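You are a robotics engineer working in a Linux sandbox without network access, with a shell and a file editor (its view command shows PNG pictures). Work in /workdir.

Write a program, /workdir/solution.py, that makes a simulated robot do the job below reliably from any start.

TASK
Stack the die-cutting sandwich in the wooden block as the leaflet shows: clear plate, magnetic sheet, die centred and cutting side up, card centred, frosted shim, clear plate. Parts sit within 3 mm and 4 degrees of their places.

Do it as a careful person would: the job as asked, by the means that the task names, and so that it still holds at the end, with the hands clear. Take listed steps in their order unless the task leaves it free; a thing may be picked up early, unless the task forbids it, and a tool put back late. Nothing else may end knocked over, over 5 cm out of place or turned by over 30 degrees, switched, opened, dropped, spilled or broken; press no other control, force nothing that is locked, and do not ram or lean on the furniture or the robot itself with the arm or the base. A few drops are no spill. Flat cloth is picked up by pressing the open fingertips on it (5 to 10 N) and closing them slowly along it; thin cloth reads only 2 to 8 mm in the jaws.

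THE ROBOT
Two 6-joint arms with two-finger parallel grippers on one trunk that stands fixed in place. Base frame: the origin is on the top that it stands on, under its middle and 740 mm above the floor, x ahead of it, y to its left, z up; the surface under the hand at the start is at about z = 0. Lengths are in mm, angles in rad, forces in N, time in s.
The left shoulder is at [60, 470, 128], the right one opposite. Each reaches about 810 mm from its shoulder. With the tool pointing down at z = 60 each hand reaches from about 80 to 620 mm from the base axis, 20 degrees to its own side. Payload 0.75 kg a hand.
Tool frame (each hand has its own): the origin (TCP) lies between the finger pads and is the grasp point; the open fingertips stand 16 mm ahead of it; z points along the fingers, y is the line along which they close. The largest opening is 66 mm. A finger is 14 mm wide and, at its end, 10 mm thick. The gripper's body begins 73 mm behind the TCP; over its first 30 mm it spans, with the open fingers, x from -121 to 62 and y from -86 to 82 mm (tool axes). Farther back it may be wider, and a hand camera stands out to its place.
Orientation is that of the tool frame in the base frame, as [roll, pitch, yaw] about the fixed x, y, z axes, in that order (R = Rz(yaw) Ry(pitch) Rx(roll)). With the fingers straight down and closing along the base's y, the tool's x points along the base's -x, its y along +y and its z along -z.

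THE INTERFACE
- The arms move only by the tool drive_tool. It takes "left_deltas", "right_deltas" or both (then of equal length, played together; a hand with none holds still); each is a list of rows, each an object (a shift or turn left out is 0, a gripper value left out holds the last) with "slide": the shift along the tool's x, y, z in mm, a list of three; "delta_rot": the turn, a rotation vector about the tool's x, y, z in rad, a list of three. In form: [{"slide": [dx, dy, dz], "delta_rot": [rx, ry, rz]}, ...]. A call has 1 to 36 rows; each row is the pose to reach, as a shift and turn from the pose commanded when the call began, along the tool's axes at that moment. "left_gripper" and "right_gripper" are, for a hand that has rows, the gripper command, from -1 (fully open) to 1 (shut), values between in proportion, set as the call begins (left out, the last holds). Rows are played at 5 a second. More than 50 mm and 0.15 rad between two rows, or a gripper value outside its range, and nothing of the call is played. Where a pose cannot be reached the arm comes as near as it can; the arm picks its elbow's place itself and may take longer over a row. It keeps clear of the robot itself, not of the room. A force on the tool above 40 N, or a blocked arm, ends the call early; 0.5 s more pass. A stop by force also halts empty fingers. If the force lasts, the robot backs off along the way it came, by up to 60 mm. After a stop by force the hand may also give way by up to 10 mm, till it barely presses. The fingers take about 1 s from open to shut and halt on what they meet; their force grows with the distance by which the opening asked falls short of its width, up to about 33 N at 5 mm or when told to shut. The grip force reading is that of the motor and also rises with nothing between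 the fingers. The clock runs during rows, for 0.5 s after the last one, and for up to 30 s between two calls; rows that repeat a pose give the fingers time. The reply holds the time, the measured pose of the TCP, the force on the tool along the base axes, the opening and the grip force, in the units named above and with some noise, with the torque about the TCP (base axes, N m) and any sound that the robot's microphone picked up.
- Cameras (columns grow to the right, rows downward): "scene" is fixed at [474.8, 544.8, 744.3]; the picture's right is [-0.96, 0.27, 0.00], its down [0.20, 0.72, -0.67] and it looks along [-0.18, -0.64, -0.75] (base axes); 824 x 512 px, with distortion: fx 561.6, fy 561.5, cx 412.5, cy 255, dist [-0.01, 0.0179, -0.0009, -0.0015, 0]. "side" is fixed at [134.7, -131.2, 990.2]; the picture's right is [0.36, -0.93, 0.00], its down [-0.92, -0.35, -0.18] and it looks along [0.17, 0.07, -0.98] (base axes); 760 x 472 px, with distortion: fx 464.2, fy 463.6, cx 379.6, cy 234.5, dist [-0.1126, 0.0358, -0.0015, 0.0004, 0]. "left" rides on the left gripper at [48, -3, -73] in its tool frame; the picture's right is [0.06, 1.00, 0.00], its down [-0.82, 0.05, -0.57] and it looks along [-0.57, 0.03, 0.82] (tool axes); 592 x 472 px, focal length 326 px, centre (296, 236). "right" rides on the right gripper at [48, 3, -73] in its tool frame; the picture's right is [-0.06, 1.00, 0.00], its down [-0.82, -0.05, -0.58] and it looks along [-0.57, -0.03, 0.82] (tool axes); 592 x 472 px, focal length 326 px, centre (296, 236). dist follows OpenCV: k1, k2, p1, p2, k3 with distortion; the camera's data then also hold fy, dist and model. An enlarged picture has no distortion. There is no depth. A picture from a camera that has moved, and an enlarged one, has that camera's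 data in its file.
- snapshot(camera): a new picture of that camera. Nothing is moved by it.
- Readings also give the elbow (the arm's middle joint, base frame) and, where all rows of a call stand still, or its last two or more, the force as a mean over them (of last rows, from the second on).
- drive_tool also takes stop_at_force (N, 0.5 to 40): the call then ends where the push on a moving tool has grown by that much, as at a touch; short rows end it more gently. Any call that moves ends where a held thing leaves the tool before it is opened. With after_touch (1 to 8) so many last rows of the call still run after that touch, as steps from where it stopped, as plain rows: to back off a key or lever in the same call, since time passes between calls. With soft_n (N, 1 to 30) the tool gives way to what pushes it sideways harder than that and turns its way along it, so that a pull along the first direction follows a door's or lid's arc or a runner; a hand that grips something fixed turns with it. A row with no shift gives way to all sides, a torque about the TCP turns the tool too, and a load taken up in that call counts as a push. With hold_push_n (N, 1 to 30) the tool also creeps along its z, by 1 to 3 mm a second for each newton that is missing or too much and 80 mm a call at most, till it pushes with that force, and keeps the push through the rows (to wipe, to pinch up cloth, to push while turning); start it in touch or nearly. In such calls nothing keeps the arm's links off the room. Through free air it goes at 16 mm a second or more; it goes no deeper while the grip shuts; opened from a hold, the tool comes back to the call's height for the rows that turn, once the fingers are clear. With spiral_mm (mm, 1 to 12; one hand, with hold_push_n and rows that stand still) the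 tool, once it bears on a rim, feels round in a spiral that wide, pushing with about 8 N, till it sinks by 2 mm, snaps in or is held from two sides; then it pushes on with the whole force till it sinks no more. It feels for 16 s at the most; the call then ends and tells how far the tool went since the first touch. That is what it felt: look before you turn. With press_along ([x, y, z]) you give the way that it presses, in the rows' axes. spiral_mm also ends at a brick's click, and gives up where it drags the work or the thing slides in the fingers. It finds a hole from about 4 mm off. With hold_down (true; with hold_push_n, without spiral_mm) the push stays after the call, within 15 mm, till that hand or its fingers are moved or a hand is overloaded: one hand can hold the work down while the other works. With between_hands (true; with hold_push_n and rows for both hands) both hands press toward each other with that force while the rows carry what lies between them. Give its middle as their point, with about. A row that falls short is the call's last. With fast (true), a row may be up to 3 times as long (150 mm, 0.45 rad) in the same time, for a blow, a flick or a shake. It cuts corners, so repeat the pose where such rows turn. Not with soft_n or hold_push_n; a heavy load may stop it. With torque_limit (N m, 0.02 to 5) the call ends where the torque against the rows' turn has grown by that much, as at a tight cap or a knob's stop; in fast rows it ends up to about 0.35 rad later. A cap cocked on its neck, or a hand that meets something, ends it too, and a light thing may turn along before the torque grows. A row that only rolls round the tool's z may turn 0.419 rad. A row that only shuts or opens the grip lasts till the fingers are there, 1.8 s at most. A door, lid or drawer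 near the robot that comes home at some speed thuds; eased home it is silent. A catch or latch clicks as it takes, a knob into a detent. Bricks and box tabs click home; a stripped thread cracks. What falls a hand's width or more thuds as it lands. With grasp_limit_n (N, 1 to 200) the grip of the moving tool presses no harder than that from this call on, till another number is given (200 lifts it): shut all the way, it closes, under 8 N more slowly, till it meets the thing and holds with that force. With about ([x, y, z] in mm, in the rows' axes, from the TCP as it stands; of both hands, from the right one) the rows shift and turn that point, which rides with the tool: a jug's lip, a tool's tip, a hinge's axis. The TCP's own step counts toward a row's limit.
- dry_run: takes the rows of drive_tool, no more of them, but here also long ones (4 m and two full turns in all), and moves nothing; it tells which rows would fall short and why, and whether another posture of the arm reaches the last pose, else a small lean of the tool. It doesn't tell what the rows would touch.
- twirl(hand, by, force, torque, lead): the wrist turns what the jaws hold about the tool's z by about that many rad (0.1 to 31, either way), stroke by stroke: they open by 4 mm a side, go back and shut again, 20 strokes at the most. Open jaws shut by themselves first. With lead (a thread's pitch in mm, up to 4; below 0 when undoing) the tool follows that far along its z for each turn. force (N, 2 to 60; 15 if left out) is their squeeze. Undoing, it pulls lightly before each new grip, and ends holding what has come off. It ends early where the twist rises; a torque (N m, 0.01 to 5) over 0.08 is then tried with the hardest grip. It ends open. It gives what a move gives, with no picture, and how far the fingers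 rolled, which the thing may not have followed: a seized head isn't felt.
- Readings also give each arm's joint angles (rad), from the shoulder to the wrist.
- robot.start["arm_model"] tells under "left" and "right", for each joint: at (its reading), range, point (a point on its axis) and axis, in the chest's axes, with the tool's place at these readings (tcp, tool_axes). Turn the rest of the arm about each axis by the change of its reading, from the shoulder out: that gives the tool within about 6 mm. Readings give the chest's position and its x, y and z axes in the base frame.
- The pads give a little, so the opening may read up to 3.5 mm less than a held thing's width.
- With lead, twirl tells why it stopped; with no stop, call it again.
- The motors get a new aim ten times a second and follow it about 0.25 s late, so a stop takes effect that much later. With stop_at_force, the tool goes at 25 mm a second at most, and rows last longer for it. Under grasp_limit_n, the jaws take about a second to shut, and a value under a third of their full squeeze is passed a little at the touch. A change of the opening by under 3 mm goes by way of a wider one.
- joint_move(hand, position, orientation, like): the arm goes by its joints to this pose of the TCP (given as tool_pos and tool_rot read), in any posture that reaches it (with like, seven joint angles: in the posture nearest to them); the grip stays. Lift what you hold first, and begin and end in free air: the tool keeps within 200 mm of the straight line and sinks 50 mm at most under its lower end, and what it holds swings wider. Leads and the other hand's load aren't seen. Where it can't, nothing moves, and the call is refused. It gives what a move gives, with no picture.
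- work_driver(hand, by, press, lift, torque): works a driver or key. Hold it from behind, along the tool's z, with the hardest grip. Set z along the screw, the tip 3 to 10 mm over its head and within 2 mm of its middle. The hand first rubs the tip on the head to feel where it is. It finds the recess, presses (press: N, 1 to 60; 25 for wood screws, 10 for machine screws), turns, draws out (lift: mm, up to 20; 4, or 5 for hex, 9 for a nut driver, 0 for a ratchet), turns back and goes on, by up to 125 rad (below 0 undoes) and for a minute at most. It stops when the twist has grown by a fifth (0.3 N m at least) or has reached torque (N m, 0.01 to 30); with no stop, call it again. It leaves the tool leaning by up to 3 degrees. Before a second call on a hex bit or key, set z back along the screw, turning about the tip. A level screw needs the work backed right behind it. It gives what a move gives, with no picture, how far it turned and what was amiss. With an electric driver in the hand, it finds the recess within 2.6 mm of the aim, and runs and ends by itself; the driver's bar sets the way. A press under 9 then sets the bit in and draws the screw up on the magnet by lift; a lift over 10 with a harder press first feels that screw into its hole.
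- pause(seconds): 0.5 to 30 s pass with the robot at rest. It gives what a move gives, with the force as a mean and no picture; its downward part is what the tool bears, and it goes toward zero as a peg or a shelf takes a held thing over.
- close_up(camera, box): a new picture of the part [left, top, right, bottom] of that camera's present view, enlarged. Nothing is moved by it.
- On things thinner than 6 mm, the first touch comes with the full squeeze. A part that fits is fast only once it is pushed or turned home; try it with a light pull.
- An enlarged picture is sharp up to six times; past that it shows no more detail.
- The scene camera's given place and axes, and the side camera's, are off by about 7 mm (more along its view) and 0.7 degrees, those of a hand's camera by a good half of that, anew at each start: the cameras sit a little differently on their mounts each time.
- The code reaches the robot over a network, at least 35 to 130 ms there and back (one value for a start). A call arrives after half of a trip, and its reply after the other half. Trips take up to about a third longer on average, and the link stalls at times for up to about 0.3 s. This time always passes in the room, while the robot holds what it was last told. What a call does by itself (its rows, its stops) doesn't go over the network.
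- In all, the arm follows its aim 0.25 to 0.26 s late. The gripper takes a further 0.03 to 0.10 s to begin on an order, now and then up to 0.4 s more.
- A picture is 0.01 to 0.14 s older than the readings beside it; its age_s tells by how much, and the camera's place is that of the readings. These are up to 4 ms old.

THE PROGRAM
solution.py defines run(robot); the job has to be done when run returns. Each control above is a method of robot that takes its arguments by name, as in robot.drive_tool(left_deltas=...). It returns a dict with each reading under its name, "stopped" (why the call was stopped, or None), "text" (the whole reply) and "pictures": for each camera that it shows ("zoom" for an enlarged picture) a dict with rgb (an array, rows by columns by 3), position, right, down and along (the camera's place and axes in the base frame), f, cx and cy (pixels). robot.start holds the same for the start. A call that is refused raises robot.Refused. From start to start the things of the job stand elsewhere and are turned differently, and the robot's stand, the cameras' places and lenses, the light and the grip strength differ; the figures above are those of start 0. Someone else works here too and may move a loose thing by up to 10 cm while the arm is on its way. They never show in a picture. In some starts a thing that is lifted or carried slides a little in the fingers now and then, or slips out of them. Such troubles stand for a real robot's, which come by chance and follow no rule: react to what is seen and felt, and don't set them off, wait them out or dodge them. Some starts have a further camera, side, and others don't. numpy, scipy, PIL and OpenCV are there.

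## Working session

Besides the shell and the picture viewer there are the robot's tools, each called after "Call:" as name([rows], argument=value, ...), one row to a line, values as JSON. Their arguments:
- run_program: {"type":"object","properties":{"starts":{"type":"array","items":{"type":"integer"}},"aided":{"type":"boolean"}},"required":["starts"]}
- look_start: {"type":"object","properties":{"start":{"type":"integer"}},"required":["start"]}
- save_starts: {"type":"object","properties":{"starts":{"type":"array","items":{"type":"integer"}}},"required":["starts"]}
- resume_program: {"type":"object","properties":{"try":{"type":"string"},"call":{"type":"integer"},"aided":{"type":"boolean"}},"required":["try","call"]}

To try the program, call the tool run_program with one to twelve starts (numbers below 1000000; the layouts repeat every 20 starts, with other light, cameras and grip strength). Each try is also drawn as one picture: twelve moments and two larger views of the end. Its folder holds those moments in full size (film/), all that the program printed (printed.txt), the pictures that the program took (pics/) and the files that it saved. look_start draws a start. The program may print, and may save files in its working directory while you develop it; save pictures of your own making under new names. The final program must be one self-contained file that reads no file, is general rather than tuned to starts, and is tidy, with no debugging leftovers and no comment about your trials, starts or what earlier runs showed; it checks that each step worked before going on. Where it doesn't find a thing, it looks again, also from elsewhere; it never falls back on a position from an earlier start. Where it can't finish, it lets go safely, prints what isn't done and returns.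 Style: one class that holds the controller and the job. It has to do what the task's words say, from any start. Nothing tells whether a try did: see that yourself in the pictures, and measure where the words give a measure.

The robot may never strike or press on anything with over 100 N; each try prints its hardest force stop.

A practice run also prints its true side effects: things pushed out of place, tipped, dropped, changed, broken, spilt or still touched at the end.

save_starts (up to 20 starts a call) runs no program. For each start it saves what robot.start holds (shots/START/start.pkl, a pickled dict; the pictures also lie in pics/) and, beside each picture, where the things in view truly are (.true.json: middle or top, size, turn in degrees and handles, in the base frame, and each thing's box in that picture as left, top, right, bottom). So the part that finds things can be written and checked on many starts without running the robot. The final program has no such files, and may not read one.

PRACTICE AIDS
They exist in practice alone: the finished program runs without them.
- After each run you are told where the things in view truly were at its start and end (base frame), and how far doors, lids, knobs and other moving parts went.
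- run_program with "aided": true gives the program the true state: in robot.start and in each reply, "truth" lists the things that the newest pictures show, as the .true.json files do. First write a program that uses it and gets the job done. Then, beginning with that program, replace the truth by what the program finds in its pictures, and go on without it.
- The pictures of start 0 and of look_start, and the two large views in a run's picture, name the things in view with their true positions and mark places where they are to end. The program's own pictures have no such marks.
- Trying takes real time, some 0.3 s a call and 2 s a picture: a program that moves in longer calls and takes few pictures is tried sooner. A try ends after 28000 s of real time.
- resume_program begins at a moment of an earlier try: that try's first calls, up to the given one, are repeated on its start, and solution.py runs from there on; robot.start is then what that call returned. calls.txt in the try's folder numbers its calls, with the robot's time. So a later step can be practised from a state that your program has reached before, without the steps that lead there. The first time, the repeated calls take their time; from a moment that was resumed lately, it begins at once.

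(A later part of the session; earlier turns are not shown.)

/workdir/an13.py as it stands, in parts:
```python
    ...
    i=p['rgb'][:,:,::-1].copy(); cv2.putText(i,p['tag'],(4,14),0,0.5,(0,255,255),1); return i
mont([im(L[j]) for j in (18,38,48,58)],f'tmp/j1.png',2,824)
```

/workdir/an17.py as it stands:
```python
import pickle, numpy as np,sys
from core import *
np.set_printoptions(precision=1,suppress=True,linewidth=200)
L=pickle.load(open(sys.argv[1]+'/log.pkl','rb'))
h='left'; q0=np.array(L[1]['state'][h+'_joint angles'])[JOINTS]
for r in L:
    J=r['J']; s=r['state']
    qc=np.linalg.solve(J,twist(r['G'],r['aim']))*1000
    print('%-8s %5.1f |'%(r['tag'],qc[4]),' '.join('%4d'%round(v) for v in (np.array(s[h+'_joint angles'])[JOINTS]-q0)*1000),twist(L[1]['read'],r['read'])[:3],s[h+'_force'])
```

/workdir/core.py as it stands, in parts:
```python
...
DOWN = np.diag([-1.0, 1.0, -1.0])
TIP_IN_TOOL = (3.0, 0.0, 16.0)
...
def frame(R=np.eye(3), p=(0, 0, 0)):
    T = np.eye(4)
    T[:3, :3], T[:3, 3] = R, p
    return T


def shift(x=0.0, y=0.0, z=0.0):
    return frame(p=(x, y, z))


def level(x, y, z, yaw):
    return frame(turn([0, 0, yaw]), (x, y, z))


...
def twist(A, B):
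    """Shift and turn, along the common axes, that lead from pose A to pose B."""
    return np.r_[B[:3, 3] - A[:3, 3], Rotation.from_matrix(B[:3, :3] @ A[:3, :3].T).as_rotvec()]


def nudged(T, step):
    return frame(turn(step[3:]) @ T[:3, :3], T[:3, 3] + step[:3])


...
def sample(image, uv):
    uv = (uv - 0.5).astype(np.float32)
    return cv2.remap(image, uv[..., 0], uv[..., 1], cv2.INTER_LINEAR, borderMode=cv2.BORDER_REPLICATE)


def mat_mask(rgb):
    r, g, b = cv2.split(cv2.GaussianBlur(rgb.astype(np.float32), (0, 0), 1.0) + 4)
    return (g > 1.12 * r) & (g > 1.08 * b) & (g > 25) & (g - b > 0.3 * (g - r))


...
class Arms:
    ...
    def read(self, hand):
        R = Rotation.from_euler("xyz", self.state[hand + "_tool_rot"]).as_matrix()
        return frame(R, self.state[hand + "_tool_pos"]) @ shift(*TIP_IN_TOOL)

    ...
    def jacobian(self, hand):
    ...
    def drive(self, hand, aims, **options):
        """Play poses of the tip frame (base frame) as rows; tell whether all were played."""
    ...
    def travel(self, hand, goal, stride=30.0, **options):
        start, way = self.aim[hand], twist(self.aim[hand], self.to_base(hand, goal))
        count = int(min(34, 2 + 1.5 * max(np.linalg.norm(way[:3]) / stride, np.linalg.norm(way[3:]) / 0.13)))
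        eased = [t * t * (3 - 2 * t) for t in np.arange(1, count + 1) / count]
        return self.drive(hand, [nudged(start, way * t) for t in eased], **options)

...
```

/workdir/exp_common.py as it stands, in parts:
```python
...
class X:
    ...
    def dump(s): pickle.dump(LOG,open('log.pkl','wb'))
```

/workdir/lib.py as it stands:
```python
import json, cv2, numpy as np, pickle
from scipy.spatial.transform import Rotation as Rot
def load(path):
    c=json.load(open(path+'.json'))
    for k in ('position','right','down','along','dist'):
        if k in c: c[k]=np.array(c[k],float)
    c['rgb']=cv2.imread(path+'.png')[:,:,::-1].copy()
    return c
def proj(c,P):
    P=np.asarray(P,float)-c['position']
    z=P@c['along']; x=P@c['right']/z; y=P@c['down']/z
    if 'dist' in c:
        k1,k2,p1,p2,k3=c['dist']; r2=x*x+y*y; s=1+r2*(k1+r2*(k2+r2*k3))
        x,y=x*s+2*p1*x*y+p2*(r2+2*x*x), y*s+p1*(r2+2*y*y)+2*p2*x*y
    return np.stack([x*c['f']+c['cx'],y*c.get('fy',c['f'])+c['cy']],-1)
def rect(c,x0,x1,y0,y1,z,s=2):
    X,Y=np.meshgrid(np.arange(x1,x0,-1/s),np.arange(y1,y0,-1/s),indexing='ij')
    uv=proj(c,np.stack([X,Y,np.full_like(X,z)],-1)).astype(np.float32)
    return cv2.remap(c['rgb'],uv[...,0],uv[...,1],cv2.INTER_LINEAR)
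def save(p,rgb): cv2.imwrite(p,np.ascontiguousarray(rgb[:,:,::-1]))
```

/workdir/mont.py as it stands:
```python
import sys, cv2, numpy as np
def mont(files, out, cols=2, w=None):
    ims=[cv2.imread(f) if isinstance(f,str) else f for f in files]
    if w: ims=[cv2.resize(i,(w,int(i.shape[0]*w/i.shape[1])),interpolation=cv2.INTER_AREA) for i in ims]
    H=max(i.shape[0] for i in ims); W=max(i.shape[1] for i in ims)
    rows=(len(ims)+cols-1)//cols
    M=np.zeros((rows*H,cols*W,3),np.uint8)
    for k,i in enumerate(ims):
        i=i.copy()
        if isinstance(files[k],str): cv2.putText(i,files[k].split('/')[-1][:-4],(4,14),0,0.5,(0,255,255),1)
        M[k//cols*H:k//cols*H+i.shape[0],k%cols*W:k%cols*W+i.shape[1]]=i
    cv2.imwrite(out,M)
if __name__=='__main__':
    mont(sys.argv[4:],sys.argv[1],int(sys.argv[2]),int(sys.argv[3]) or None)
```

```bash
cd /workdir && python an17.py runs/012_start10
```

```text
arrive     0.0 |    0   -5    9   -4    0    7 [ 0.3  2.5 -0.6] [-2.2, 6.5, -1.3]
pause      0.0 |    0    0    0    0    0    0 [0. 0. 0.] [0.1, 1.3, 0.6]
none       0.0 |    0    0    0    0    0    0 [ 0.   0.  -0.1] [-0.1, 1.1, 0.0]
none       2.0 |    0    0    0    0    0    0 [ 0.  -0.1 -0.1] [-0.4, 1.3, 0.9]
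none       4.0 |    0    0    0    0    0    0 [-0.1 -0.1 -0.1] [-0.2, 0.0, 1.5]
none       6.0 |    0    0    0    0    0    0 [-0.1 -0.1 -0.2] [-0.1, 0.3, 0.3]
none       8.0 |    0    0    0    0    0    0 [-0.1 -0.  -0.2] [0.7, -3.7, 1.0]
none      10.0 |    0    0    0   -7    3    2 [ 1.1  1.4 -0.3] [0.5, -0.1, 0.4]
none      11.9 |    2    0    0   -5   12    2 [-0.2  3.  -0.1] [-0.6, 3.3, -0.6]
none      13.9 |    2    0    0   -5   12    2 [-0.2  3.  -0.1] [0.5, 0.7, -0.3]
none      11.9 |    2    0    0   -5   12    2 [-0.3  3.  -0.1] [0.4, 0.6, 0.1]
none       9.9 |    2    0    0   -5   12    2 [-0.3  3.  -0.1] [-0.8, 3.1, -1.6]
none       8.0 |    2    0    0   -5    3    2 [ 0.5  1.1 -0.4] [1.8, -2.0, 0.9]
none       6.0 |    2    0    0   -5    3    2 [ 0.4  1.2 -0.4] [-0.1, 1.5, -0.6]
none       4.0 |    2    0    0   -5    5    2 [ 0.3  1.4 -0.4] [-0.7, 3.6, -0.9]
none       2.0 |    2    0    0   -5    5    2 [ 0.3  1.3 -0.3] [-1.0, 2.7, -1.3]
none       0.0 |    2    0    0   -4   -4    2 [ 0.8 -0.7 -0.3] [-0.4, -0.6, 1.4]
none      -2.0 |    2    0    0   -4   -4    2 [ 0.8 -0.8 -0.3] [-0.8, 2.4, 0.3]
none      -4.0 |    2    0    0   -4   -4    2 [ 0.8 -0.8 -0.3] [-1.1, 2.1, -0.5]
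none      -6.0 |    2    0   -2   -4   -4    2 [ 0.8 -0.9 -0.3] [-1.3, 1.4, 0.0]
none      -4.0 |    2    0   -2   -4   -4    2 [ 0.8 -1.  -0.3] [-1.3, 2.6, 0.5]
none      -2.0 |    2    0   -2   -4   -4    2 [ 0.8 -1.  -0.3] [0.7, -0.8, 0.3]
none       0.0 |    2    0   -2   -4   -4    2 [ 0.8 -1.  -0.4] [0.1, -1.5, -0.4]
roll12     0.0 |    2    0   -2   -4   -4    7 [ 0.7 -1.  -0.4] [0.1, 0.6, 0.1]
roll12     2.0 |    2    0    0   -5   -4    3 [ 0.8 -0.9 -0.4] [-0.3, -0.2, 0.6]
roll12     4.0 |    2    0    0   -5    0    3 [ 0.5 -0.4 -0.4] [0.0, 1.5, -0.1]
roll12     6.0 |    2    0   -2   -5    0    7 [ 0.5 -0.4 -0.4] [0.1, 0.4, -0.7]
roll12     8.0 |    2    0   -2   -5    0    7 [ 0.5 -0.4 -0.5] [0.4, 0.4, 0.0]
roll12    10.0 |    2    0   -2   -4    8    7 [-0.6  1.6 -0.5] [-0.6, 2.4, 0.0]
roll12    11.9 |    2    2   -2   -4   10    5 [-0.7  1.7 -0.5] [-0.6, 0.7, -0.1]
roll12    13.9 |    2    2   -2   -4   10    5 [-0.7  1.8 -0.5] [-0.3, 0.8, 0.3]
roll12    11.9 |    2    2   -2   -4   12    5 [-0.8  2.3 -0.3] [-1.1, -0.1, -0.9]
roll12     9.9 |    2    2   -2   -4   14    5 [-0.9  2.3 -0.3] [-1.0, 0.3, 0.9]
roll12     8.0 |    2    2   -2   -4    1    5 [-0.1 -0.1 -0.5] [1.0, -2.9, 1.9]
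roll12     6.0 |    2    2    0   -4    1    5 [-0.1  0.  -0.6] [0.6, -2.7, 2.0]
roll12     4.0 |    2    2    0   -4    1    5 [-0.1  0.  -0.6] [-0.8, 1.3, -0.4]
roll12     2.0 |    2    2    0   -4    3    5 [-0.2  0.4 -0.5] [-1.5, 1.9, -0.5]
roll12     0.0 |    2    2   -2   -4    5    5 [-0.3  0.5 -0.4] [-1.9, 4.0, -0.5]
roll12    -2.0 |    2    2   -2   -2   -6    5 [ 0.4 -1.4 -0.5] [1.0, -2.2, 0.8]
roll12    -4.0 |    2    2   -2   -2   -6    5 [ 0.3 -1.3 -0.6] [-0.2, -2.2, 0.6]
roll12    -6.0 |    2    2   -2   -2   -6    5 [ 0.3 -1.3 -0.6] [-0.5, 1.8, 0.6]
roll12    -4.0 |    2    2   -2   -2   -6    5 [ 0.3 -1.4 -0.6] [-0.4, 1.0, -0.3]
roll12    -2.0 |    2    2   -2   -2   -6    5 [ 0.3 -1.4 -0.6] [0.3, -0.4, 0.2]
roll12     0.0 |    2    2   -2   -2   -4    5 [ 0.  -0.9 -0.6] [-0.4, 0.5, 0.4]
roll30     0.0 |    2    2   -2   -2    0    9 [-0.2 -0.3 -0.6] [-1.0, 2.9, 0.1]
roll30     2.0 |    2    2   -2   -4    3    7 [-0.3  0.3 -0.5] [-1.5, 2.9, -0.7]
roll30     4.0 |    2    2   -2   -4   10    7 [-0.6  1.5 -0.7] [-1.4, 3.7, -1.2]
roll30     6.0 |    2    2   -2   -4    1    5 [-0.1 -0.4 -0.5] [-0.2, -0.5, 0.3]
roll30     8.0 |    2    2   -2   -4    5    5 [-0.6  0.8 -0.3] [0.5, 0.4, 0.7]
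roll30     9.9 |    3    2   -2   -4   10    7 [-0.7  1.7 -0.6] [0.7, 1.3, -0.2]
roll30    12.0 |    3    2   -2   -4    8    5 [-0.5  1.1 -0.6] [1.4, -3.1, 0.8]
roll30    13.9 |    3    2   -2   -4   10    5 [-0.7  1.8 -0.6] [2.0, -2.5, 0.3]
roll30    11.9 |    3    2   -2   -2   14    2 [-1.7  1.9 -0.5] [2.4, -1.1, 0.6]
roll30     9.9 |    3    2   -2   -2   12    5 [-1.3  1.7 -0.5] [-0.1, 0.3, -1.2]
roll30     8.0 |    3    2   -2   -2   10    3 [-1.5  1.4 -0.5] [-0.9, 1.6, -0.2]
roll30     6.0 |    3    2   -2   -4    3   10 [-0.4  0.5 -0.4] [0.4, -0.2, -1.1]
roll30     4.0 |    3    2   -2   -4    5    7 [-0.5  0.6 -0.4] [0.0, 0.8, -0.1]
roll30     2.0 |    3    2   -2   -4   -2    9 [ 0.1 -0.9 -0.3] [0.5, 0.9, 0.9]
roll30     0.0 |    3    2   -2   -5    0    7 [ 0.1 -0.6 -0.3] [-0.5, 2.9, -0.2]
roll30    -2.0 |    3    2   -2    0    0    2 [-1.  -1.1 -0.5] [-1.1, 0.9, 0.0]
roll30    -4.0 |    3    2   -2   -5   -4    5 [ 0.8 -1.3 -0.5] [-0.7, 0.4, 0.3]
roll30    -6.0 |    3    2   -2    0   -6    0 [-0.4 -2.3 -0.6] [-0.7, 0.3, 0.9]
roll30    -4.0 |    3    2   -2   -4   -6    5 [ 0.5 -1.7 -0.4] [1.2, -2.8, 0.4]
roll30    -2.0 |    3    2   -2   -5   -4   10 [ 0.6 -1.2 -0.4] [-0.4, 0.0, 0.1]
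roll30     0.0 |    3    2   -2   -5   -4   10 [ 0.6 -1.1 -0.4] [0.1, 0.6, 0.5]
arm12      0.0 |    3    2   -2   -5    0    3 [ 0.1 -0.7 -0.6] [0.4, -0.9, 0.7]
arm12      2.0 |    3    2   -2   -5   -2    3 [ 0.3 -0.9 -0.7] [0.3, -1.0, 0.1]
arm12      4.0 |    3    2   -2   -5    1    3 [-0.  -0.3 -0.7] [-0.6, -0.1, 0.1]
arm12      6.0 |    3    2   -2   -4   10    3 [-0.8  1.6 -0.6] [-0.7, 3.1, -1.0]
arm12      8.0 |    3    2    0   -5    8    3 [-0.8  1.7 -1. ] [1.0, 0.7, 0.5]
arm12      9.9 |    3    2    0   -5   12    3 [-1.2  2.2 -1. ] [-0.8, 1.2, -0.7]
arm12     11.9 |    3    2    2   -5   10    3 [-1.1  2.3 -1.5] [1.0, -0.2, 0.5]
arm12     13.8 |    3    2    2   -5   15    3 [-1.7  3.5 -1.2] [-0.1, 0.4, -0.5]
arm12     11.9 |    3    2    2   -5   14    3 [-1.3  3.  -1.4] [0.8, -2.2, -0.3]
arm12      9.9 |    3    2    2   -4   12    3 [-1.5  3.  -1.7] [-1.3, 2.3, -0.9]
arm12      8.0 |    3    2    2   -4    7    3 [-1.1  1.8 -1.7] [0.9, -0.5, -0.3]
arm12      6.0 |    3    2    2   -2    3    3 [-0.9  1.2 -1.7] [0.2, -1.2, 0.7]
arm12      4.0 |    3    2    2   -4    5    3 [-0.9  1.7 -1.6] [-0.7, 2.1, -0.6]
arm12      2.0 |    3    2    2   -2   -2    3 [-0.7 -0.3 -1.5] [-0.5, -0.7, -0.4]
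arm12      0.0 |    3    2    0   -2    1    3 [-0.9 -0.  -1.3] [-0.4, 1.8, -0.1]
arm12     -2.0 |    3    2    0   -5   -4    3 [ 0.4 -0.5 -1.3] [0.0, -0.7, 0.7]
arm12     -4.0 |    3    2    0    0   -9    3 [-0.5 -1.6 -1.3] [0.4, -0.6, 0.3]
arm12     -6.0 |    3    2    2    0   -9    3 [-0.4 -1.7 -1.5] [-1.5, 3.0, -0.6]
arm12     -4.0 |    3    2    2    0   -4    3 [-0.8 -0.6 -1.5] [-2.4, 5.5, -1.7]
arm12     -2.0 |    3    2    0    0    3    3 [-1.4  0.6 -1.4] [-2.1, 4.4, -1.6]
arm12      0.0 |    3    2    0   -5    0    3 [ 0.1  0.2 -1.7] [-0.6, 2.2, -0.9]
roll100    0.0 |    3    2    0   -2    0    7 [-0.3 -0.2 -1.6] [-1.1, 1.3, -1.6]
roll100    2.0 |    3    2    0   -2   -2    5 [-0.5 -0.6 -1.3] [-0.4, -0.3, -0.2]
roll100    4.0 |    3    2    0   -7    5    9 [-0.1  1.  -1.2] [-0.2, 0.9, 0.8]
roll100    6.0 |    3    2    0   -4    0    7 [-0.2 -0.  -1.3] [1.6, -4.9, 0.6]
roll100    8.0 |    3    2    0   -5    1    7 [-0.2  0.4 -1.4] [1.1, -2.0, 0.2]
roll100    9.9 |    3    2    0   -7    8   14 [-0.7  2.1 -1.1] [0.1, 1.5, -0.4]
roll100   12.0 |    3    2    0   -5    7    7 [-0.6  1.2 -1.1] [1.0, -2.6, 0.5]
roll100   13.9 |    3    2    0   -7   15    7 [-1.2  3.3 -1.1] [0.1, -0.3, -0.8]
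roll100   11.9 |    3    2    0    0   12    5 [-1.9  2.2 -1.1] [-0.3, 0.5, -0.2]
roll100   10.0 |    3    2    0   -4    5    5 [-0.7  0.8 -1.4] [1.3, -2.5, 0.3]
roll100    8.0 |    3    2    0   -5    7    3 [-0.6  1.4 -1.4] [0.9, -2.5, 0.6]
roll100    6.0 |    3    2    0   -2    5    2 [-1.   0.7 -1.4] [-1.0, 1.0, -0.1]
roll100    4.0 |    3    2    0    0    3    5 [-1.4  0.5 -1.2] [-0.7, -0.2, 1.2]
roll100    2.0 |    3    2    0   -4   -6    3 [-0.1 -1.  -1.3] [0.7, -3.5, 0.4]
roll100    0.0 |    3    2    0   -4    0    9 [-0.5 -0.2 -1.3] [-0.8, 2.9, 0.1]
roll100   -2.0 |    3    2    0   -2   -2    2 [-0.6 -0.6 -1.3] [-0.5, 0.6, -0.8]
roll100   -4.0 |    3    2    0   -5  -11    5 [ 0.9 -2.1 -1.3] [2.1, -3.5, 0.6]
roll100   -6.0 |    3    2    0    0   -7    2 [-0.3 -1.6 -1.2] [-0.5, 0.4, -0.3]
roll100   -4.0 |    3    2    0   -5   -9   10 [ 0.7 -1.7 -1.3] [-0.4, -0.5, -0.6]
roll100   -2.0 |    3    2    0   -5   -4    7 [ 0.5 -0.7 -1.1] [-1.9, 1.5, -0.4]
roll100    0.0 |    3    2    0   -2    1    5 [-0.9 -0.1 -1.1] [-1.1, 1.2, 0.5]
```

```bash
cd /workdir && cat > exp4.py <<'E'

import pickle
np.set_printoptions(precision=2,suppress=True,linewidth=200)
LOG=[]
class X(Arms):
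    def note(self,*a): pass
def run(robot):
    x=X(robot); st=robot.start; x.base=np.eye(4)
    for h,s in (('left',1),('right',-1)):
        p=[250,400*s,220]
        x.state=robot.joint_move(hand=h,position=p,orientation=[np.pi,0,np.pi],like=st[h+'_joint angles'])
        x.aim[h]=frame(DOWN,p)@shift(*TIP_IN_TOOL)
    rng=np.random.default_rng(0)
    for h,P,yaw in (('left',(225,70,90),-np.pi/2),('left',(250,330,90),-np.pi/2),('right',(225,70,90),np.pi/2)):
        G=level(*P,yaw)@frame(DOWN)
        x.travel(h,G); J=x.jacobian(h)
        D=(J@np.array([5.5,13,-9.5,0,-3.5,5.5])*1e-3)[:3]; print(h,P,D)
        for tag,seq in (('none',[0,0]),('d1',[1.6,-1.5,1.4,-1.3,1.2,-1.1,1,-.9,.8,-.7,0]),
                        ('d2',np.repeat([1.4,-1.3,1.2,-1.1,1,-.9,.8,-.7,.6,0],2)),
                        ('d2s',np.repeat([1,-1,.85,-.85,.7,-.7,0],2)),
                        ('edge',[1.6,1.6,1.6,1,0,-.5,-1,-1])):
            E=[]
            for k in range(12):
                A=nudged(G,np.r_[rng.normal(0,2,3),0,0,0]); x.drive(h,[nudged(A,np.r_[D*a,0,0,0]) for a in seq])
                E.append(twist(A,x.read(h))*[1,1,1,1000,1000,1000]); LOG.append((h,P,tag,A,x.read(h),J))
            E=np.array(E)[1:]; print('  %-5s'%tag,'mean',E.mean(0),'sd',E.std(0),'joint sd',np.linalg.solve(J,(E*[1,1,1,.001,.001,.001]).T).std(1)*1000)
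    pickle.dump(LOG,open('log.pkl','wb'))
E
cat core.py exp4.py > solution.py
```

```text
(no output)
```

Call:
run_program(starts=[10], aided=true)

```text
start 10: the program ran to its end; ended at 526 s after 185 calls; force stops 0; side effects: none; picture: runs/013_start10/film.png
truly, at the start (base frame, mm): lay-up block middle [225.0, 70.0, 31.0], turned -90.0 degrees; narrow cutting plate middle [195.0, 280.0, 19.0], turned -90.0 degrees; narrow magnetic sheet middle [325.0, -140.0, 18.0], turned -90.0 degrees; snowflake die middle [345.0, 130.0, 18.0], turned -90.0 degrees; card panel middle [345.0, 25.0, 18.0], turned -90.0 degrees; narrow frosted shim middle [325.0, 280.0, 18.0], turned -90.0 degrees; narrow cutting plate middle [195.0, -140.0, 19.0], turned -90.0 degrees; green project board middle [270.0, 70.0, 9.0], turned -90.0 degrees; sandwich leaflet middle [544.0, 53.0, 133.0], turned -89.0 degrees
truly, at the end (base frame, mm): lay-up block middle [225.0, 70.0, 31.0], turned -90.0 degrees; narrow cutting plate middle [195.0, 280.0, 19.0], turned -90.0 degrees; narrow magnetic sheet middle [325.0, -140.0, 18.0], turned -90.0 degrees; snowflake die middle [345.0, 130.0, 18.0], turned -90.0 degrees; card panel middle [345.0, 25.0, 18.0], turned -90.0 degrees; narrow frosted shim middle [325.0, 280.0, 18.0], turned -90.0 degrees; narrow cutting plate middle [195.0, -140.0, 19.0], turned -90.0 degrees; green project board middle [270.0, 70.0, 9.0], turned -90.0 degrees; sandwich leaflet middle [544.0, 53.0, 133.0], turned -89.0 degrees; black project board middle [335.0, 400.0, -225.0], turned -90.0 degrees
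left (225, 70, 90) [-0.99 -3.79 -2.95]
  none  mean [-1.2   3.33 -7.53 18.99  4.9   3.8 ] sd [1.77 1.31 0.98 2.52 1.54 3.14] joint sd [3.9  2.95 5.8  0.77 2.06 4.44]
  d1    mean [ -1.35   3.23 -10.86  27.44   9.45   2.7 ] sd [0.51 0.63 0.86 2.39 1.12 1.23] joint sd [1.41 2.69 2.15 0.59 1.56 2.09]
  d2    mean [ -1.3    3.35 -10.59  26.53   9.35   2.42] sd [0.42 0.56 0.4  1.3  0.96 0.9 ] joint sd [0.95 1.68 1.93 0.55 1.27 1.53]
  d2s   mean [ -1.18   3.8  -10.29  26.8   10.45   3.34] sd [0.47 0.73 0.51 1.64 0.58 0.01] joint sd [1.14 1.46 2.63 0.59 1.41 1.15]
  edge  mean [-0.86  3.99 -9.78 27.07 10.64  3.44] sd [0.33 0.37 0.54 1.   0.   0.29] joint sd [0.83 1.5  1.67 0.38 1.66 1.08]
left (250, 330, 90) [ 1.99 -3.17 -0.56]
  none  mean [-2.17  1.97 -4.51 11.89 12.97  3.01] sd [1.56 1.65 1.17 2.15 2.78 0.62] joint sd [4.04 4.95 6.16 0.39 1.89 4.25]
  d1    mean [-2.48  2.14 -4.07 10.63 11.78  1.18] sd [0.78 0.58 0.73 1.72 2.08 0.89] joint sd [1.26 1.55 2.83 0.79 1.37 1.73]
  d2    mean [-2.69  2.14 -4.36 11.45 13.14  0.82] sd [0.43 0.52 0.6  0.89 0.66 0.89] joint sd [1.98 2.3  1.66 0.67 1.68 1.96]
  d2s   mean [-2.56  2.11 -3.39 10.17 10.96  1.53] sd [0.41 0.47 0.49 0.94 1.43 0.86] joint sd [1.97 1.7  1.12 0.78 2.03 1.8 ]
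  edge  mean [-2.92  2.37 -2.44  9.18  8.78  0.88] sd [0.45 0.23 0.5  0.57 0.58 0.48] joint sd [1.28 1.77 1.59 0.12 1.79 1.43]
right (225, 70, 90) [-2.39  2.76 -4.57]
  none  mean [ -1.22  -2.55 -17.55 -33.62  11.72  -2.23] sd [1.38 0.57 5.71 8.02 2.2  0.61] joint sd [ 2.29 11.34  8.45  0.55  4.2   2.61]
  d1    mean [ -0.99  -3.39 -16.56 -33.27  11.5   -0.04] sd [1.22 0.84 3.72 6.88 2.31 0.75] joint sd [2.07 5.1  7.87 0.58 5.06 2.36]
  d2    mean [ -0.91  -2.73 -16.46 -30.91  10.22  -0.  ] sd [0.56 0.61 1.98 3.97 1.42 0.74] joint sd [0.98 3.52 6.82 0.51 4.37 1.37]
  d2s   mean [ -0.94  -3.41 -17.3  -34.27  11.68   0.23] sd [0.44 0.38 2.29 2.89 1.   0.9 ] joint sd [0.73 4.2  5.57 0.52 4.05 1.17]
  edge  mean [ -1.28  -4.7  -18.32 -39.45  12.69  -0.45] sd [0.45 0.41 0.88 1.78 0.51 0.02] joint sd [0.77 2.71 4.42 0.47 1.61 0.74]
```

```bash
cd /workdir && cat > an18.py <<'E'
import pickle, numpy as np,sys
from core import *
np.set_printoptions(precision=2,suppress=True,linewidth=200)
L=pickle.load(open('runs/013_start10/log.pkl','rb'))
groups={}
for h,P,tag,A,R,J in L: groups.setdefault((h,P,tag),[]).append((A[:3,3],twist(A,R)[:3]))
for h,P in sorted(set(k[:2] for k in groups)):
    X=[];E=[]
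    for tag in ('d2','d2s','edge'):
        a,e=(np.array(v)[1:] for v in zip(*groups[h,P,tag])); X.append(a); E.append(e-e.mean(0))
    X=np.vstack(X);E=np.vstack(E)
    for i in range(3):
        per=np.arange(0.4,3,0.01); amp=[2*abs(np.mean(E[:,i]*np.exp(2j*np.pi*X[:,i]/p))) for p in per]
        k=np.argmax(amp); print(h,P,i,'sd %.2f'%E[:,i].std(),'best period %.2f amp %.2f'%(per[k],amp[k]),'at1 %.2f'%amp[60], 'slope',np.linalg.lstsq(X-X.mean(0),E[:,i],rcond=None)[0])
E
python an18.py
```

```text
left (225, 70, 90) 0 sd 0.41 best period 2.89 amp 0.31 at1 0.15 slope [-0.03  0.03 -0.03]
left (225, 70, 90) 1 sd 0.57 best period 0.73 amp 0.48 at1 0.09 slope [ 0.   -0.07 -0.04]
left (225, 70, 90) 2 sd 0.49 best period 0.46 amp 0.29 at1 0.17 slope [ 0.06 -0.01  0.02]
left (250, 330, 90) 0 sd 0.43 best period 1.66 amp 0.30 at1 0.09 slope [-0.04 -0.05 -0.05]
left (250, 330, 90) 1 sd 0.43 best period 0.49 amp 0.26 at1 0.14 slope [ 0.05 -0.01  0.01]
left (250, 330, 90) 2 sd 0.53 best period 1.39 amp 0.34 at1 0.11 slope [-0.03  0.    0.04]
right (225, 70, 90) 0 sd 0.48 best period 0.44 amp 0.33 at1 0.07 slope [-0.09  0.04 -0.02]
right (225, 70, 90) 1 sd 0.48 best period 0.48 amp 0.30 at1 0.23 slope [-0.02  0.05 -0.05]
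right (225, 70, 90) 2 sd 1.82 best period 0.64 amp 1.30 at1 0.53 slope [-0.11  0.27 -0.16]
```

```bash
cd /workdir && python - <<'E'
import json, numpy as np, pickle
for s in range(20):
    T=json.load(open(f'shots/{s}/pics/000_scene.true.json'))
    if s==0: print(T if len(str(T))<2500 else str(T)[:2500])
    T=T if isinstance(T,list) else T.get('things',T)
    st=pickle.load(open(f'shots/{s}/start.pkl','rb'))
    sh={h:np.array(st['arm_model'][h]['point'][0])+st['chest position'] for h in('left','right')}
    out=[]
    for t in T:
        n=t['name']; c=np.array(t.get('centre',t.get('middle')))
        if 'block' in n:
            d={h:c[:2]-sh[h][:2] for h in sh}
            out.insert(0,'block %s yaw %4d L%3d(%3d) R%3d(%3d)'%(c[:2],t['yaw'],*[v for h in sh for v in(np.linalg.norm(d[h]),(t['yaw']-np.degrees(np.arctan2(d[h][1],d[h][0]))+90)%180-90)]))
        elif any(k in n for k in('plate','magnet','card')):
            out.append('%s L%3d R%3d'%(n.split()[-2][:3],*[np.linalg.norm(c[:2]-sh[h][:2]) for h in sh]))
    print(s,' | '.join(out), sh['left'], np.round(st['pictures']['scene']['position']))
E
```

```text
{'time_s': 0.0, 'things': [{'name': 'lay-up block', 'centre': [299.0, -50.0, 31.0], 'size': [190.0, 84.0, 43.0], 'yaw': -13.0, 'tilt': 0, 'foot_top_z': [9.0, 52.0], 'box': [355, 242, 471, 296]}, {'name': 'narrow cutting plate', 'centre': [288.0, 178.0, 19.0], 'size': [152.0, 56.0, 3.0], 'yaw': -89.0, 'tilt': 0, 'foot_top_z': [17.0, 20.0], 'box': [429, 341, 499, 443]}, {'name': 'narrow magnetic sheet', 'centre': [424.0, -240.0, 18.0], 'size': [152.0, 56.0, 1.0], 'yaw': -89.0, 'tilt': 0, 'foot_top_z': [17.0, 18.0], 'box': [301, 182, 344, 242]}, {'name': 'snowflake die', 'centre': [440.0, 30.0, 18.0], 'size': [42.0, 42.0, 2.0], 'yaw': -89.0, 'tilt': 0, 'foot_top_z':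 [17.0, 19.0], 'box': [325, 318, 352, 341]}, {'name': 'card panel', 'centre': [441.0, -75.0, 18.0], 'size': [76.0, 52.0, 1.0], 'yaw': -89.0, 'tilt': 0, 'foot_top_z': [17.0, 18.0], 'box': [307, 259, 346, 299]}, {'name': 'narrow frosted shim', 'centre': [418.0, 180.0, 18.0], 'size': [152.0, 56.0, 1.0], 'yaw': -89.0, 'tilt': 0, 'foot_top_z': [17.0, 18.0], 'box': [344, 362, 407, 469]}, {'name': 'narrow cutting plate', 'centre': [294.0, -242.0, 19.0], 'size': [152.0, 56.0, 3.0], 'yaw': -89.0, 'tilt': 0, 'foot_top_z': [17.0, 20.0], 'box': [366, 170, 413, 228]}, {'name': 'green project board', 'centre': [366.0, -31.0, 9.0], 'size': [620.0, 300.0, 17.0], 'yaw': -89.0, 'tilt': 0, 'foot_top_z': [0.0, 17.0], 'box': [265, 166, 538, 507]}, {'name': 'sandwich leaflet', 'centre': [638.0, -42.0, 133.0], 'size': [420.0, 193.0, 265.0], 'yaw': -89.0, 'tilt': 0, 'foot_top_z': [0.0, 265.0], 'box': [90, 115, 286, 467]}]}
0 block [299. -50.] yaw  -13 L572( 52) R483(-73) | cut L370 R686 | mag L797 R430 | car L664 R548 | cut L749 R326 [ 60.  470.   80.1] [475. 545. 744.]
1 block [166. 103.] yaw  -26 L381( 47) R582( 74) | cut L214 R775 | mag L642 R399 | car L508 R558 | cut L600 R357 [ 60.  469.9  80. ] [-110. -344.  868.]
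2 block [181. -30.] yaw   87 L514(-16) R456( 12) | cut L291 R664 | mag L730 R322 | car L582 R468 | cut L705 R254 [ 60.1 470.   79.9] [-366.  548.  818.]
3 block [175.  16.] yaw   93 L468(-11) R499( 16) | cut L248 R727 | mag L686 R400 | car L543 R544 | cut L653 R327 [ 60.  470.1  79.9] [-209. -490.  681.]
4 block [262.  98.] yaw  -19 L423( 42) R602(-89) | cut L301 R774 | mag L710 R468 | car L588 R607 | cut L655 R386 [ 59.9 470.   79.9] [-303. -457. 1064.]
5 block [202.  20.] yaw -174 L472( 78) R509(-67) | cut L231 R766 | mag L661 R423 | car L526 R572 | cut L620 R358 [ 59.9 470.2  79.9] [ -88. -385.  812.]
6 block [221.  56.] yaw   78 L444(-33) R550(  5) | cut L233 R762 | mag L665 R423 | car L528 R571 | cut L624 R356 [ 59.9 469.9  80. ] [-241. -490.  603.]
7 block [221.  19.] yaw  -99 L478(-28) R514(  9) | cut L288 R689 | mag L726 R364 | car L583 R505 | cut L692 R288 [ 60. 470.  80.] [ 460. 1286. 1030.]
8 block [200.  84.] yaw   58 L410(-51) R571(-17) | cut L232 R762 | mag L664 R423 | car L528 R571 | cut L624 R356 [ 60.2 469.8  80.1] [-203. -485.  639.]
9 block [201.  49.] yaw  171 L443( 62) R537(-83) | cut L232 R762 | mag L664 R423 | car L528 R571 | cut L624 R356 [ 60.  469.9  80.1] [-191. -386.  752.]
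10 block [225.  70.] yaw  -90 L432(-22) R564( 16) | cut L232 R762 | mag L664 R423 | car L528 R571 | cut L624 R356 [ 60.3 470.   80. ] [-210. -502.  610.]
11 block [221.  73.] yaw  -92 L428(-24) R566( 14) | cut L230 R766 | mag L661 R417 | car L526 R567 | cut L618 R356 [ 60.1 469.9  80.1] [-316. -406. 1132.]
12 block [220.  66.] yaw  -92 L434(-23) R559( 14) | cut L235 R759 | mag L667 R411 | car L531 R562 | cut L625 R350 [ 59.9 469.8  80. ] [-155. -446.  734.]
13 block [263.  64.] yaw  134 L454( 17) R571( 64) | cut L309 R758 | mag L715 R425 | car L594 R571 | cut L657 R354 [ 59.9 470.1  80.1] [ -69. -368.  818.]
14 block [274.   5.] yaw  -90 L511(-24) R520( 24) | cut L315 R709 | mag L744 R409 | car L610 R543 | cut L699 R322 [ 60. 470.  80.] [-229. -509.  614.]
15 block [224.  64.] yaw  -90 L437(-21) R558( 17) | cut L238 R756 | mag L670 R416 | car L533 R564 | cut L630 R350 [ 60.  470.1  80. ] [-415.  733.  926.]
16 block [220.  66.] yaw  -88 L434(-19) R559( 18) | cut L230 R754 | mag L666 R422 | car L527 R568 | cut L630 R352 [ 59.9 470.2  80. ] [-218. -481.  630.]
17 block [269.  40.] yaw  -81 L478(-16) R551( 31) | cut L328 R735 | mag L748 R446 | car L620 R578 | cut L695 R355 [ 59.8 469.9  80.1] [302. 958. 885.]
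18 block [225.  70.] yaw  -90 L432(-22) R564( 16) | cut L233 R762 | mag L665 R423 | car L528 R571 | cut L624 R356 [ 60.  470.   80.1] [-109. -289.  862.]
19 block [225.  38.] yaw   76 L462(-34) R534(  3) | cut L302 R756 | mag L721 R461 | car L594 R595 | cut L669 R373 [ 60.  470.   79.9] [-252. -463.  596.]
```

```bash
cd /workdir && python - <<'E'
from lib import *
from mont import mont
ims=[]
for s in range(20):
    c=load(f'shots/{s}/pics/000_scene'); r=rect(c,60,560,-380,440,9,s=0.5)[:,:,::-1].copy(); cv2.putText(r,str(s),(4,16),0,0.6,(0,255,255),2); ims.append(r)
mont(ims,'tmp/j1.png',4)
E
```

```text
(no output)
```

View /workdir/tmp/j1.png

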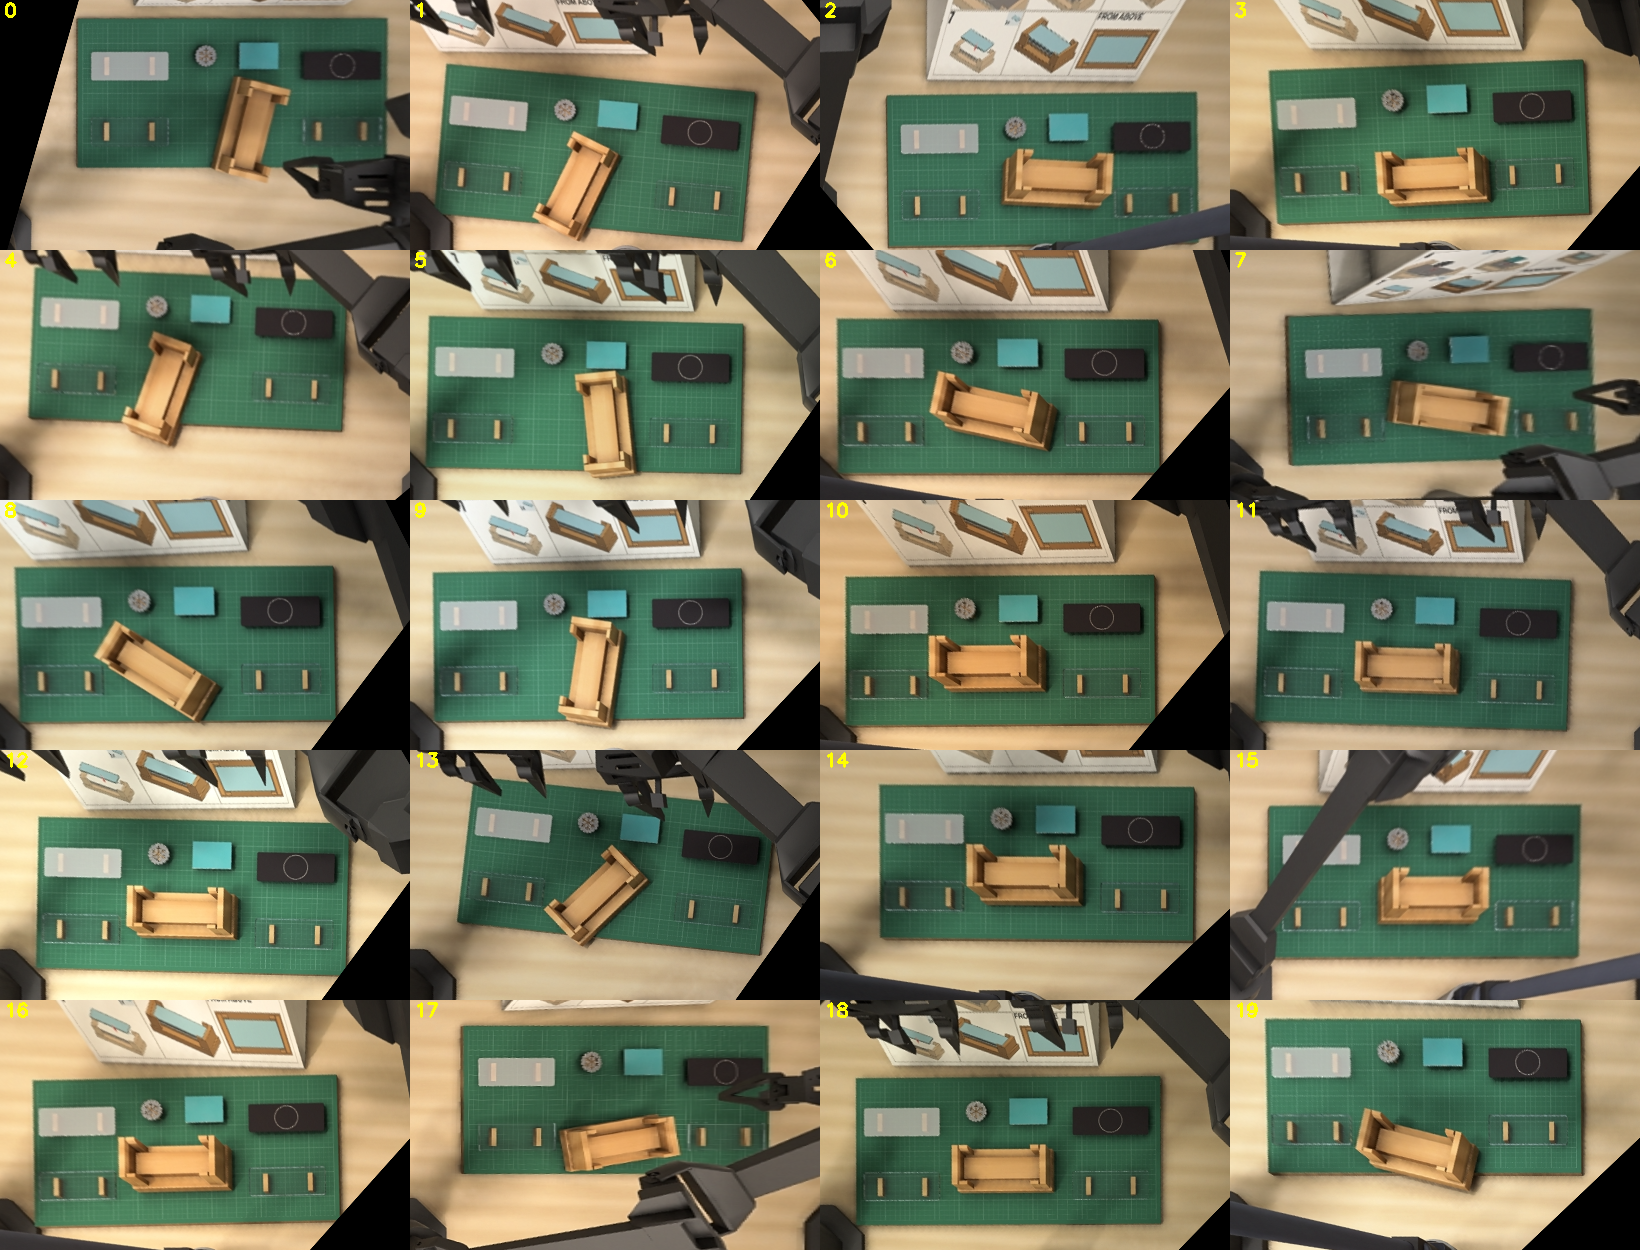

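```bash
cd /workdir && python - <<'E'
import json, numpy as np, pickle
for s in (4,0,1,5,9,13,19):
    T=json.load(open(f'shots/{s}/pics/000_scene.true.json'))['things']
    print(s,[(t['name'],t['centre'],t['foot_top_z'],t['tilt']) for t in T if 'block' in t['name'] or 'board' in t['name']])
from lib import *
from core import sample
np.set_printoptions(precision=2,suppress=True,linewidth=200)
S={}
for s in range(20):
  for cam in ('scene','left','right'):
    c=load(f'shots/{s}/pics/000_{cam}')
    if cam!='scene': continue
    T=json.load(open(f'shots/{s}/pics/000_scene.true.json'))['things']
    from core import mat_mask
    rgb=cv2.GaussianBlur(c['rgb'].astype(np.float32),(0,0),1.5); m=np.median(rgb[mat_mask(c['rgb'])],0)
    S.setdefault('mat',[]).append(m)
    for t in T:
        P=np.array(t['centre'],float)
        if 'block' in t['name']: P[2]=35
        if 'leaflet' in t['name']: continue
        if 'board' in t['name']: P=P+(-190,-60,-9)
        uv=proj(c,P+np.random.default_rng(0).uniform(-8,8,(20,3))*(1,1,0))
        v=np.median(sample(rgb,uv[None])[0],0)
        S.setdefault(t['name'],[]).append(np.log((v+3)/(m+3)))
for k,v in S.items():
    v=np.array(v)
    if k!='mat': v=np.c_[v[:,1],v[:,0]-v[:,1],v[:,2]-v[:,1]]
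    print('%-24s'%k,np.percentile(v,10,axis=0),np.median(v,0),np.percentile(v,90,axis=0))
E
```

```text
4 [('lay-up block', [262.0, 98.0, 29.0], [6.0, 53.0], 1), ('green project board', [355.0, 59.0, 9.0], [0.0, 17.0], 0)]
0 [('lay-up block', [299.0, -50.0, 31.0], [9.0, 52.0], 0), ('green project board', [366.0, -31.0, 9.0], [0.0, 17.0], 0)]
1 [('lay-up block', [166.0, 103.0, 31.0], [9.0, 52.0], 0), ('green project board', [242.0, 79.0, 9.0], [0.0, 17.0], 0)]
5 [('lay-up block', [202.0, 20.0, 31.0], [9.0, 52.0], 0), ('green project board', [269.0, 73.0, 9.0], [0.0, 17.0], 0)]
9 [('lay-up block', [201.0, 49.0, 31.0], [9.0, 52.0], 0), ('green project board', [270.0, 70.0, 9.0], [0.0, 17.0], 0)]
13 [('lay-up block', [263.0, 64.0, 31.0], [9.0, 52.0], 0), ('green project board', [335.0, 38.0, 9.0], [0.0, 17.0], 0)]
19 [('lay-up block', [225.0, 38.0, 31.0], [9.0, 52.0], 0), ('green project board', [350.0, 46.0, 9.0], [0.0, 17.0], 0)]
mat                      [49.12 86.24 65.53] [ 59.39 102.31  76.47] [ 65.65 111.06  84.39]
lay-up block             [ 0.45  0.73 -0.2 ] [ 0.54  0.79 -0.18] [ 0.61  0.81 -0.12]
narrow cutting plate     [-0.09  0.04  0.03] [-0.03  0.07  0.04] [0.01 0.09 0.05]
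narrow magnetic sheet    [-0.99  0.57  0.21] [-0.93  0.64  0.26] [-0.74  0.66  0.27]
snowflake die            [-0.18  0.38  0.12] [0.14 0.55 0.17] [0.26 0.6  0.19]
card panel               [ 0.27 -0.12  0.23] [ 0.46 -0.11  0.24] [ 0.51 -0.05  0.25]
narrow frosted shim      [0.49 0.48 0.2 ] [0.53 0.51 0.21] [0.59 0.52 0.22]
green project board      [0.22 0.6  0.01] [0.67 0.65 0.03] [0.73 0.67 0.06]
```

```bash
cd /workdir && cat > an19.py <<'E'
import pickle, numpy as np, cv2
from mont import mont
from core import *
L=pickle.load(open('runs/006_start10/log.pkl','rb'))
ims=[]
for j in (0,52,9,59):
    p=L[j]; rgb=p['rgb']; m=np.median(rgb[mat_mask(rgb)],0); t=np.log((cv2.GaussianBlur(rgb.astype(np.float32),(0,0),0.8)+3)/(m+3))
    r=t[...,0]-t[...,1]; b=t[...,2]-t[...,1]
    c=lambda a: cv2.resize(a[0:400,130:460],None,fx=1.4,fy=1.4,interpolation=cv2.INTER_CUBIC)
    g=lambda a,lo,hi: cv2.cvtColor(np.clip((a-lo)/(hi-lo)*255,0,255).astype(np.uint8),cv2.COLOR_GRAY2BGR)
    ims.append([c(rgb[:,:,::-1].copy()),c(g(r+b,-.1,.7)) if j in(0,52) else c(g(r-b,.2,1.2))])
mont([i[0] for i in ims]+[i[1] for i in ims],'tmp/j1.png',4)
E
python an19.py
```

```text
(no output)
```

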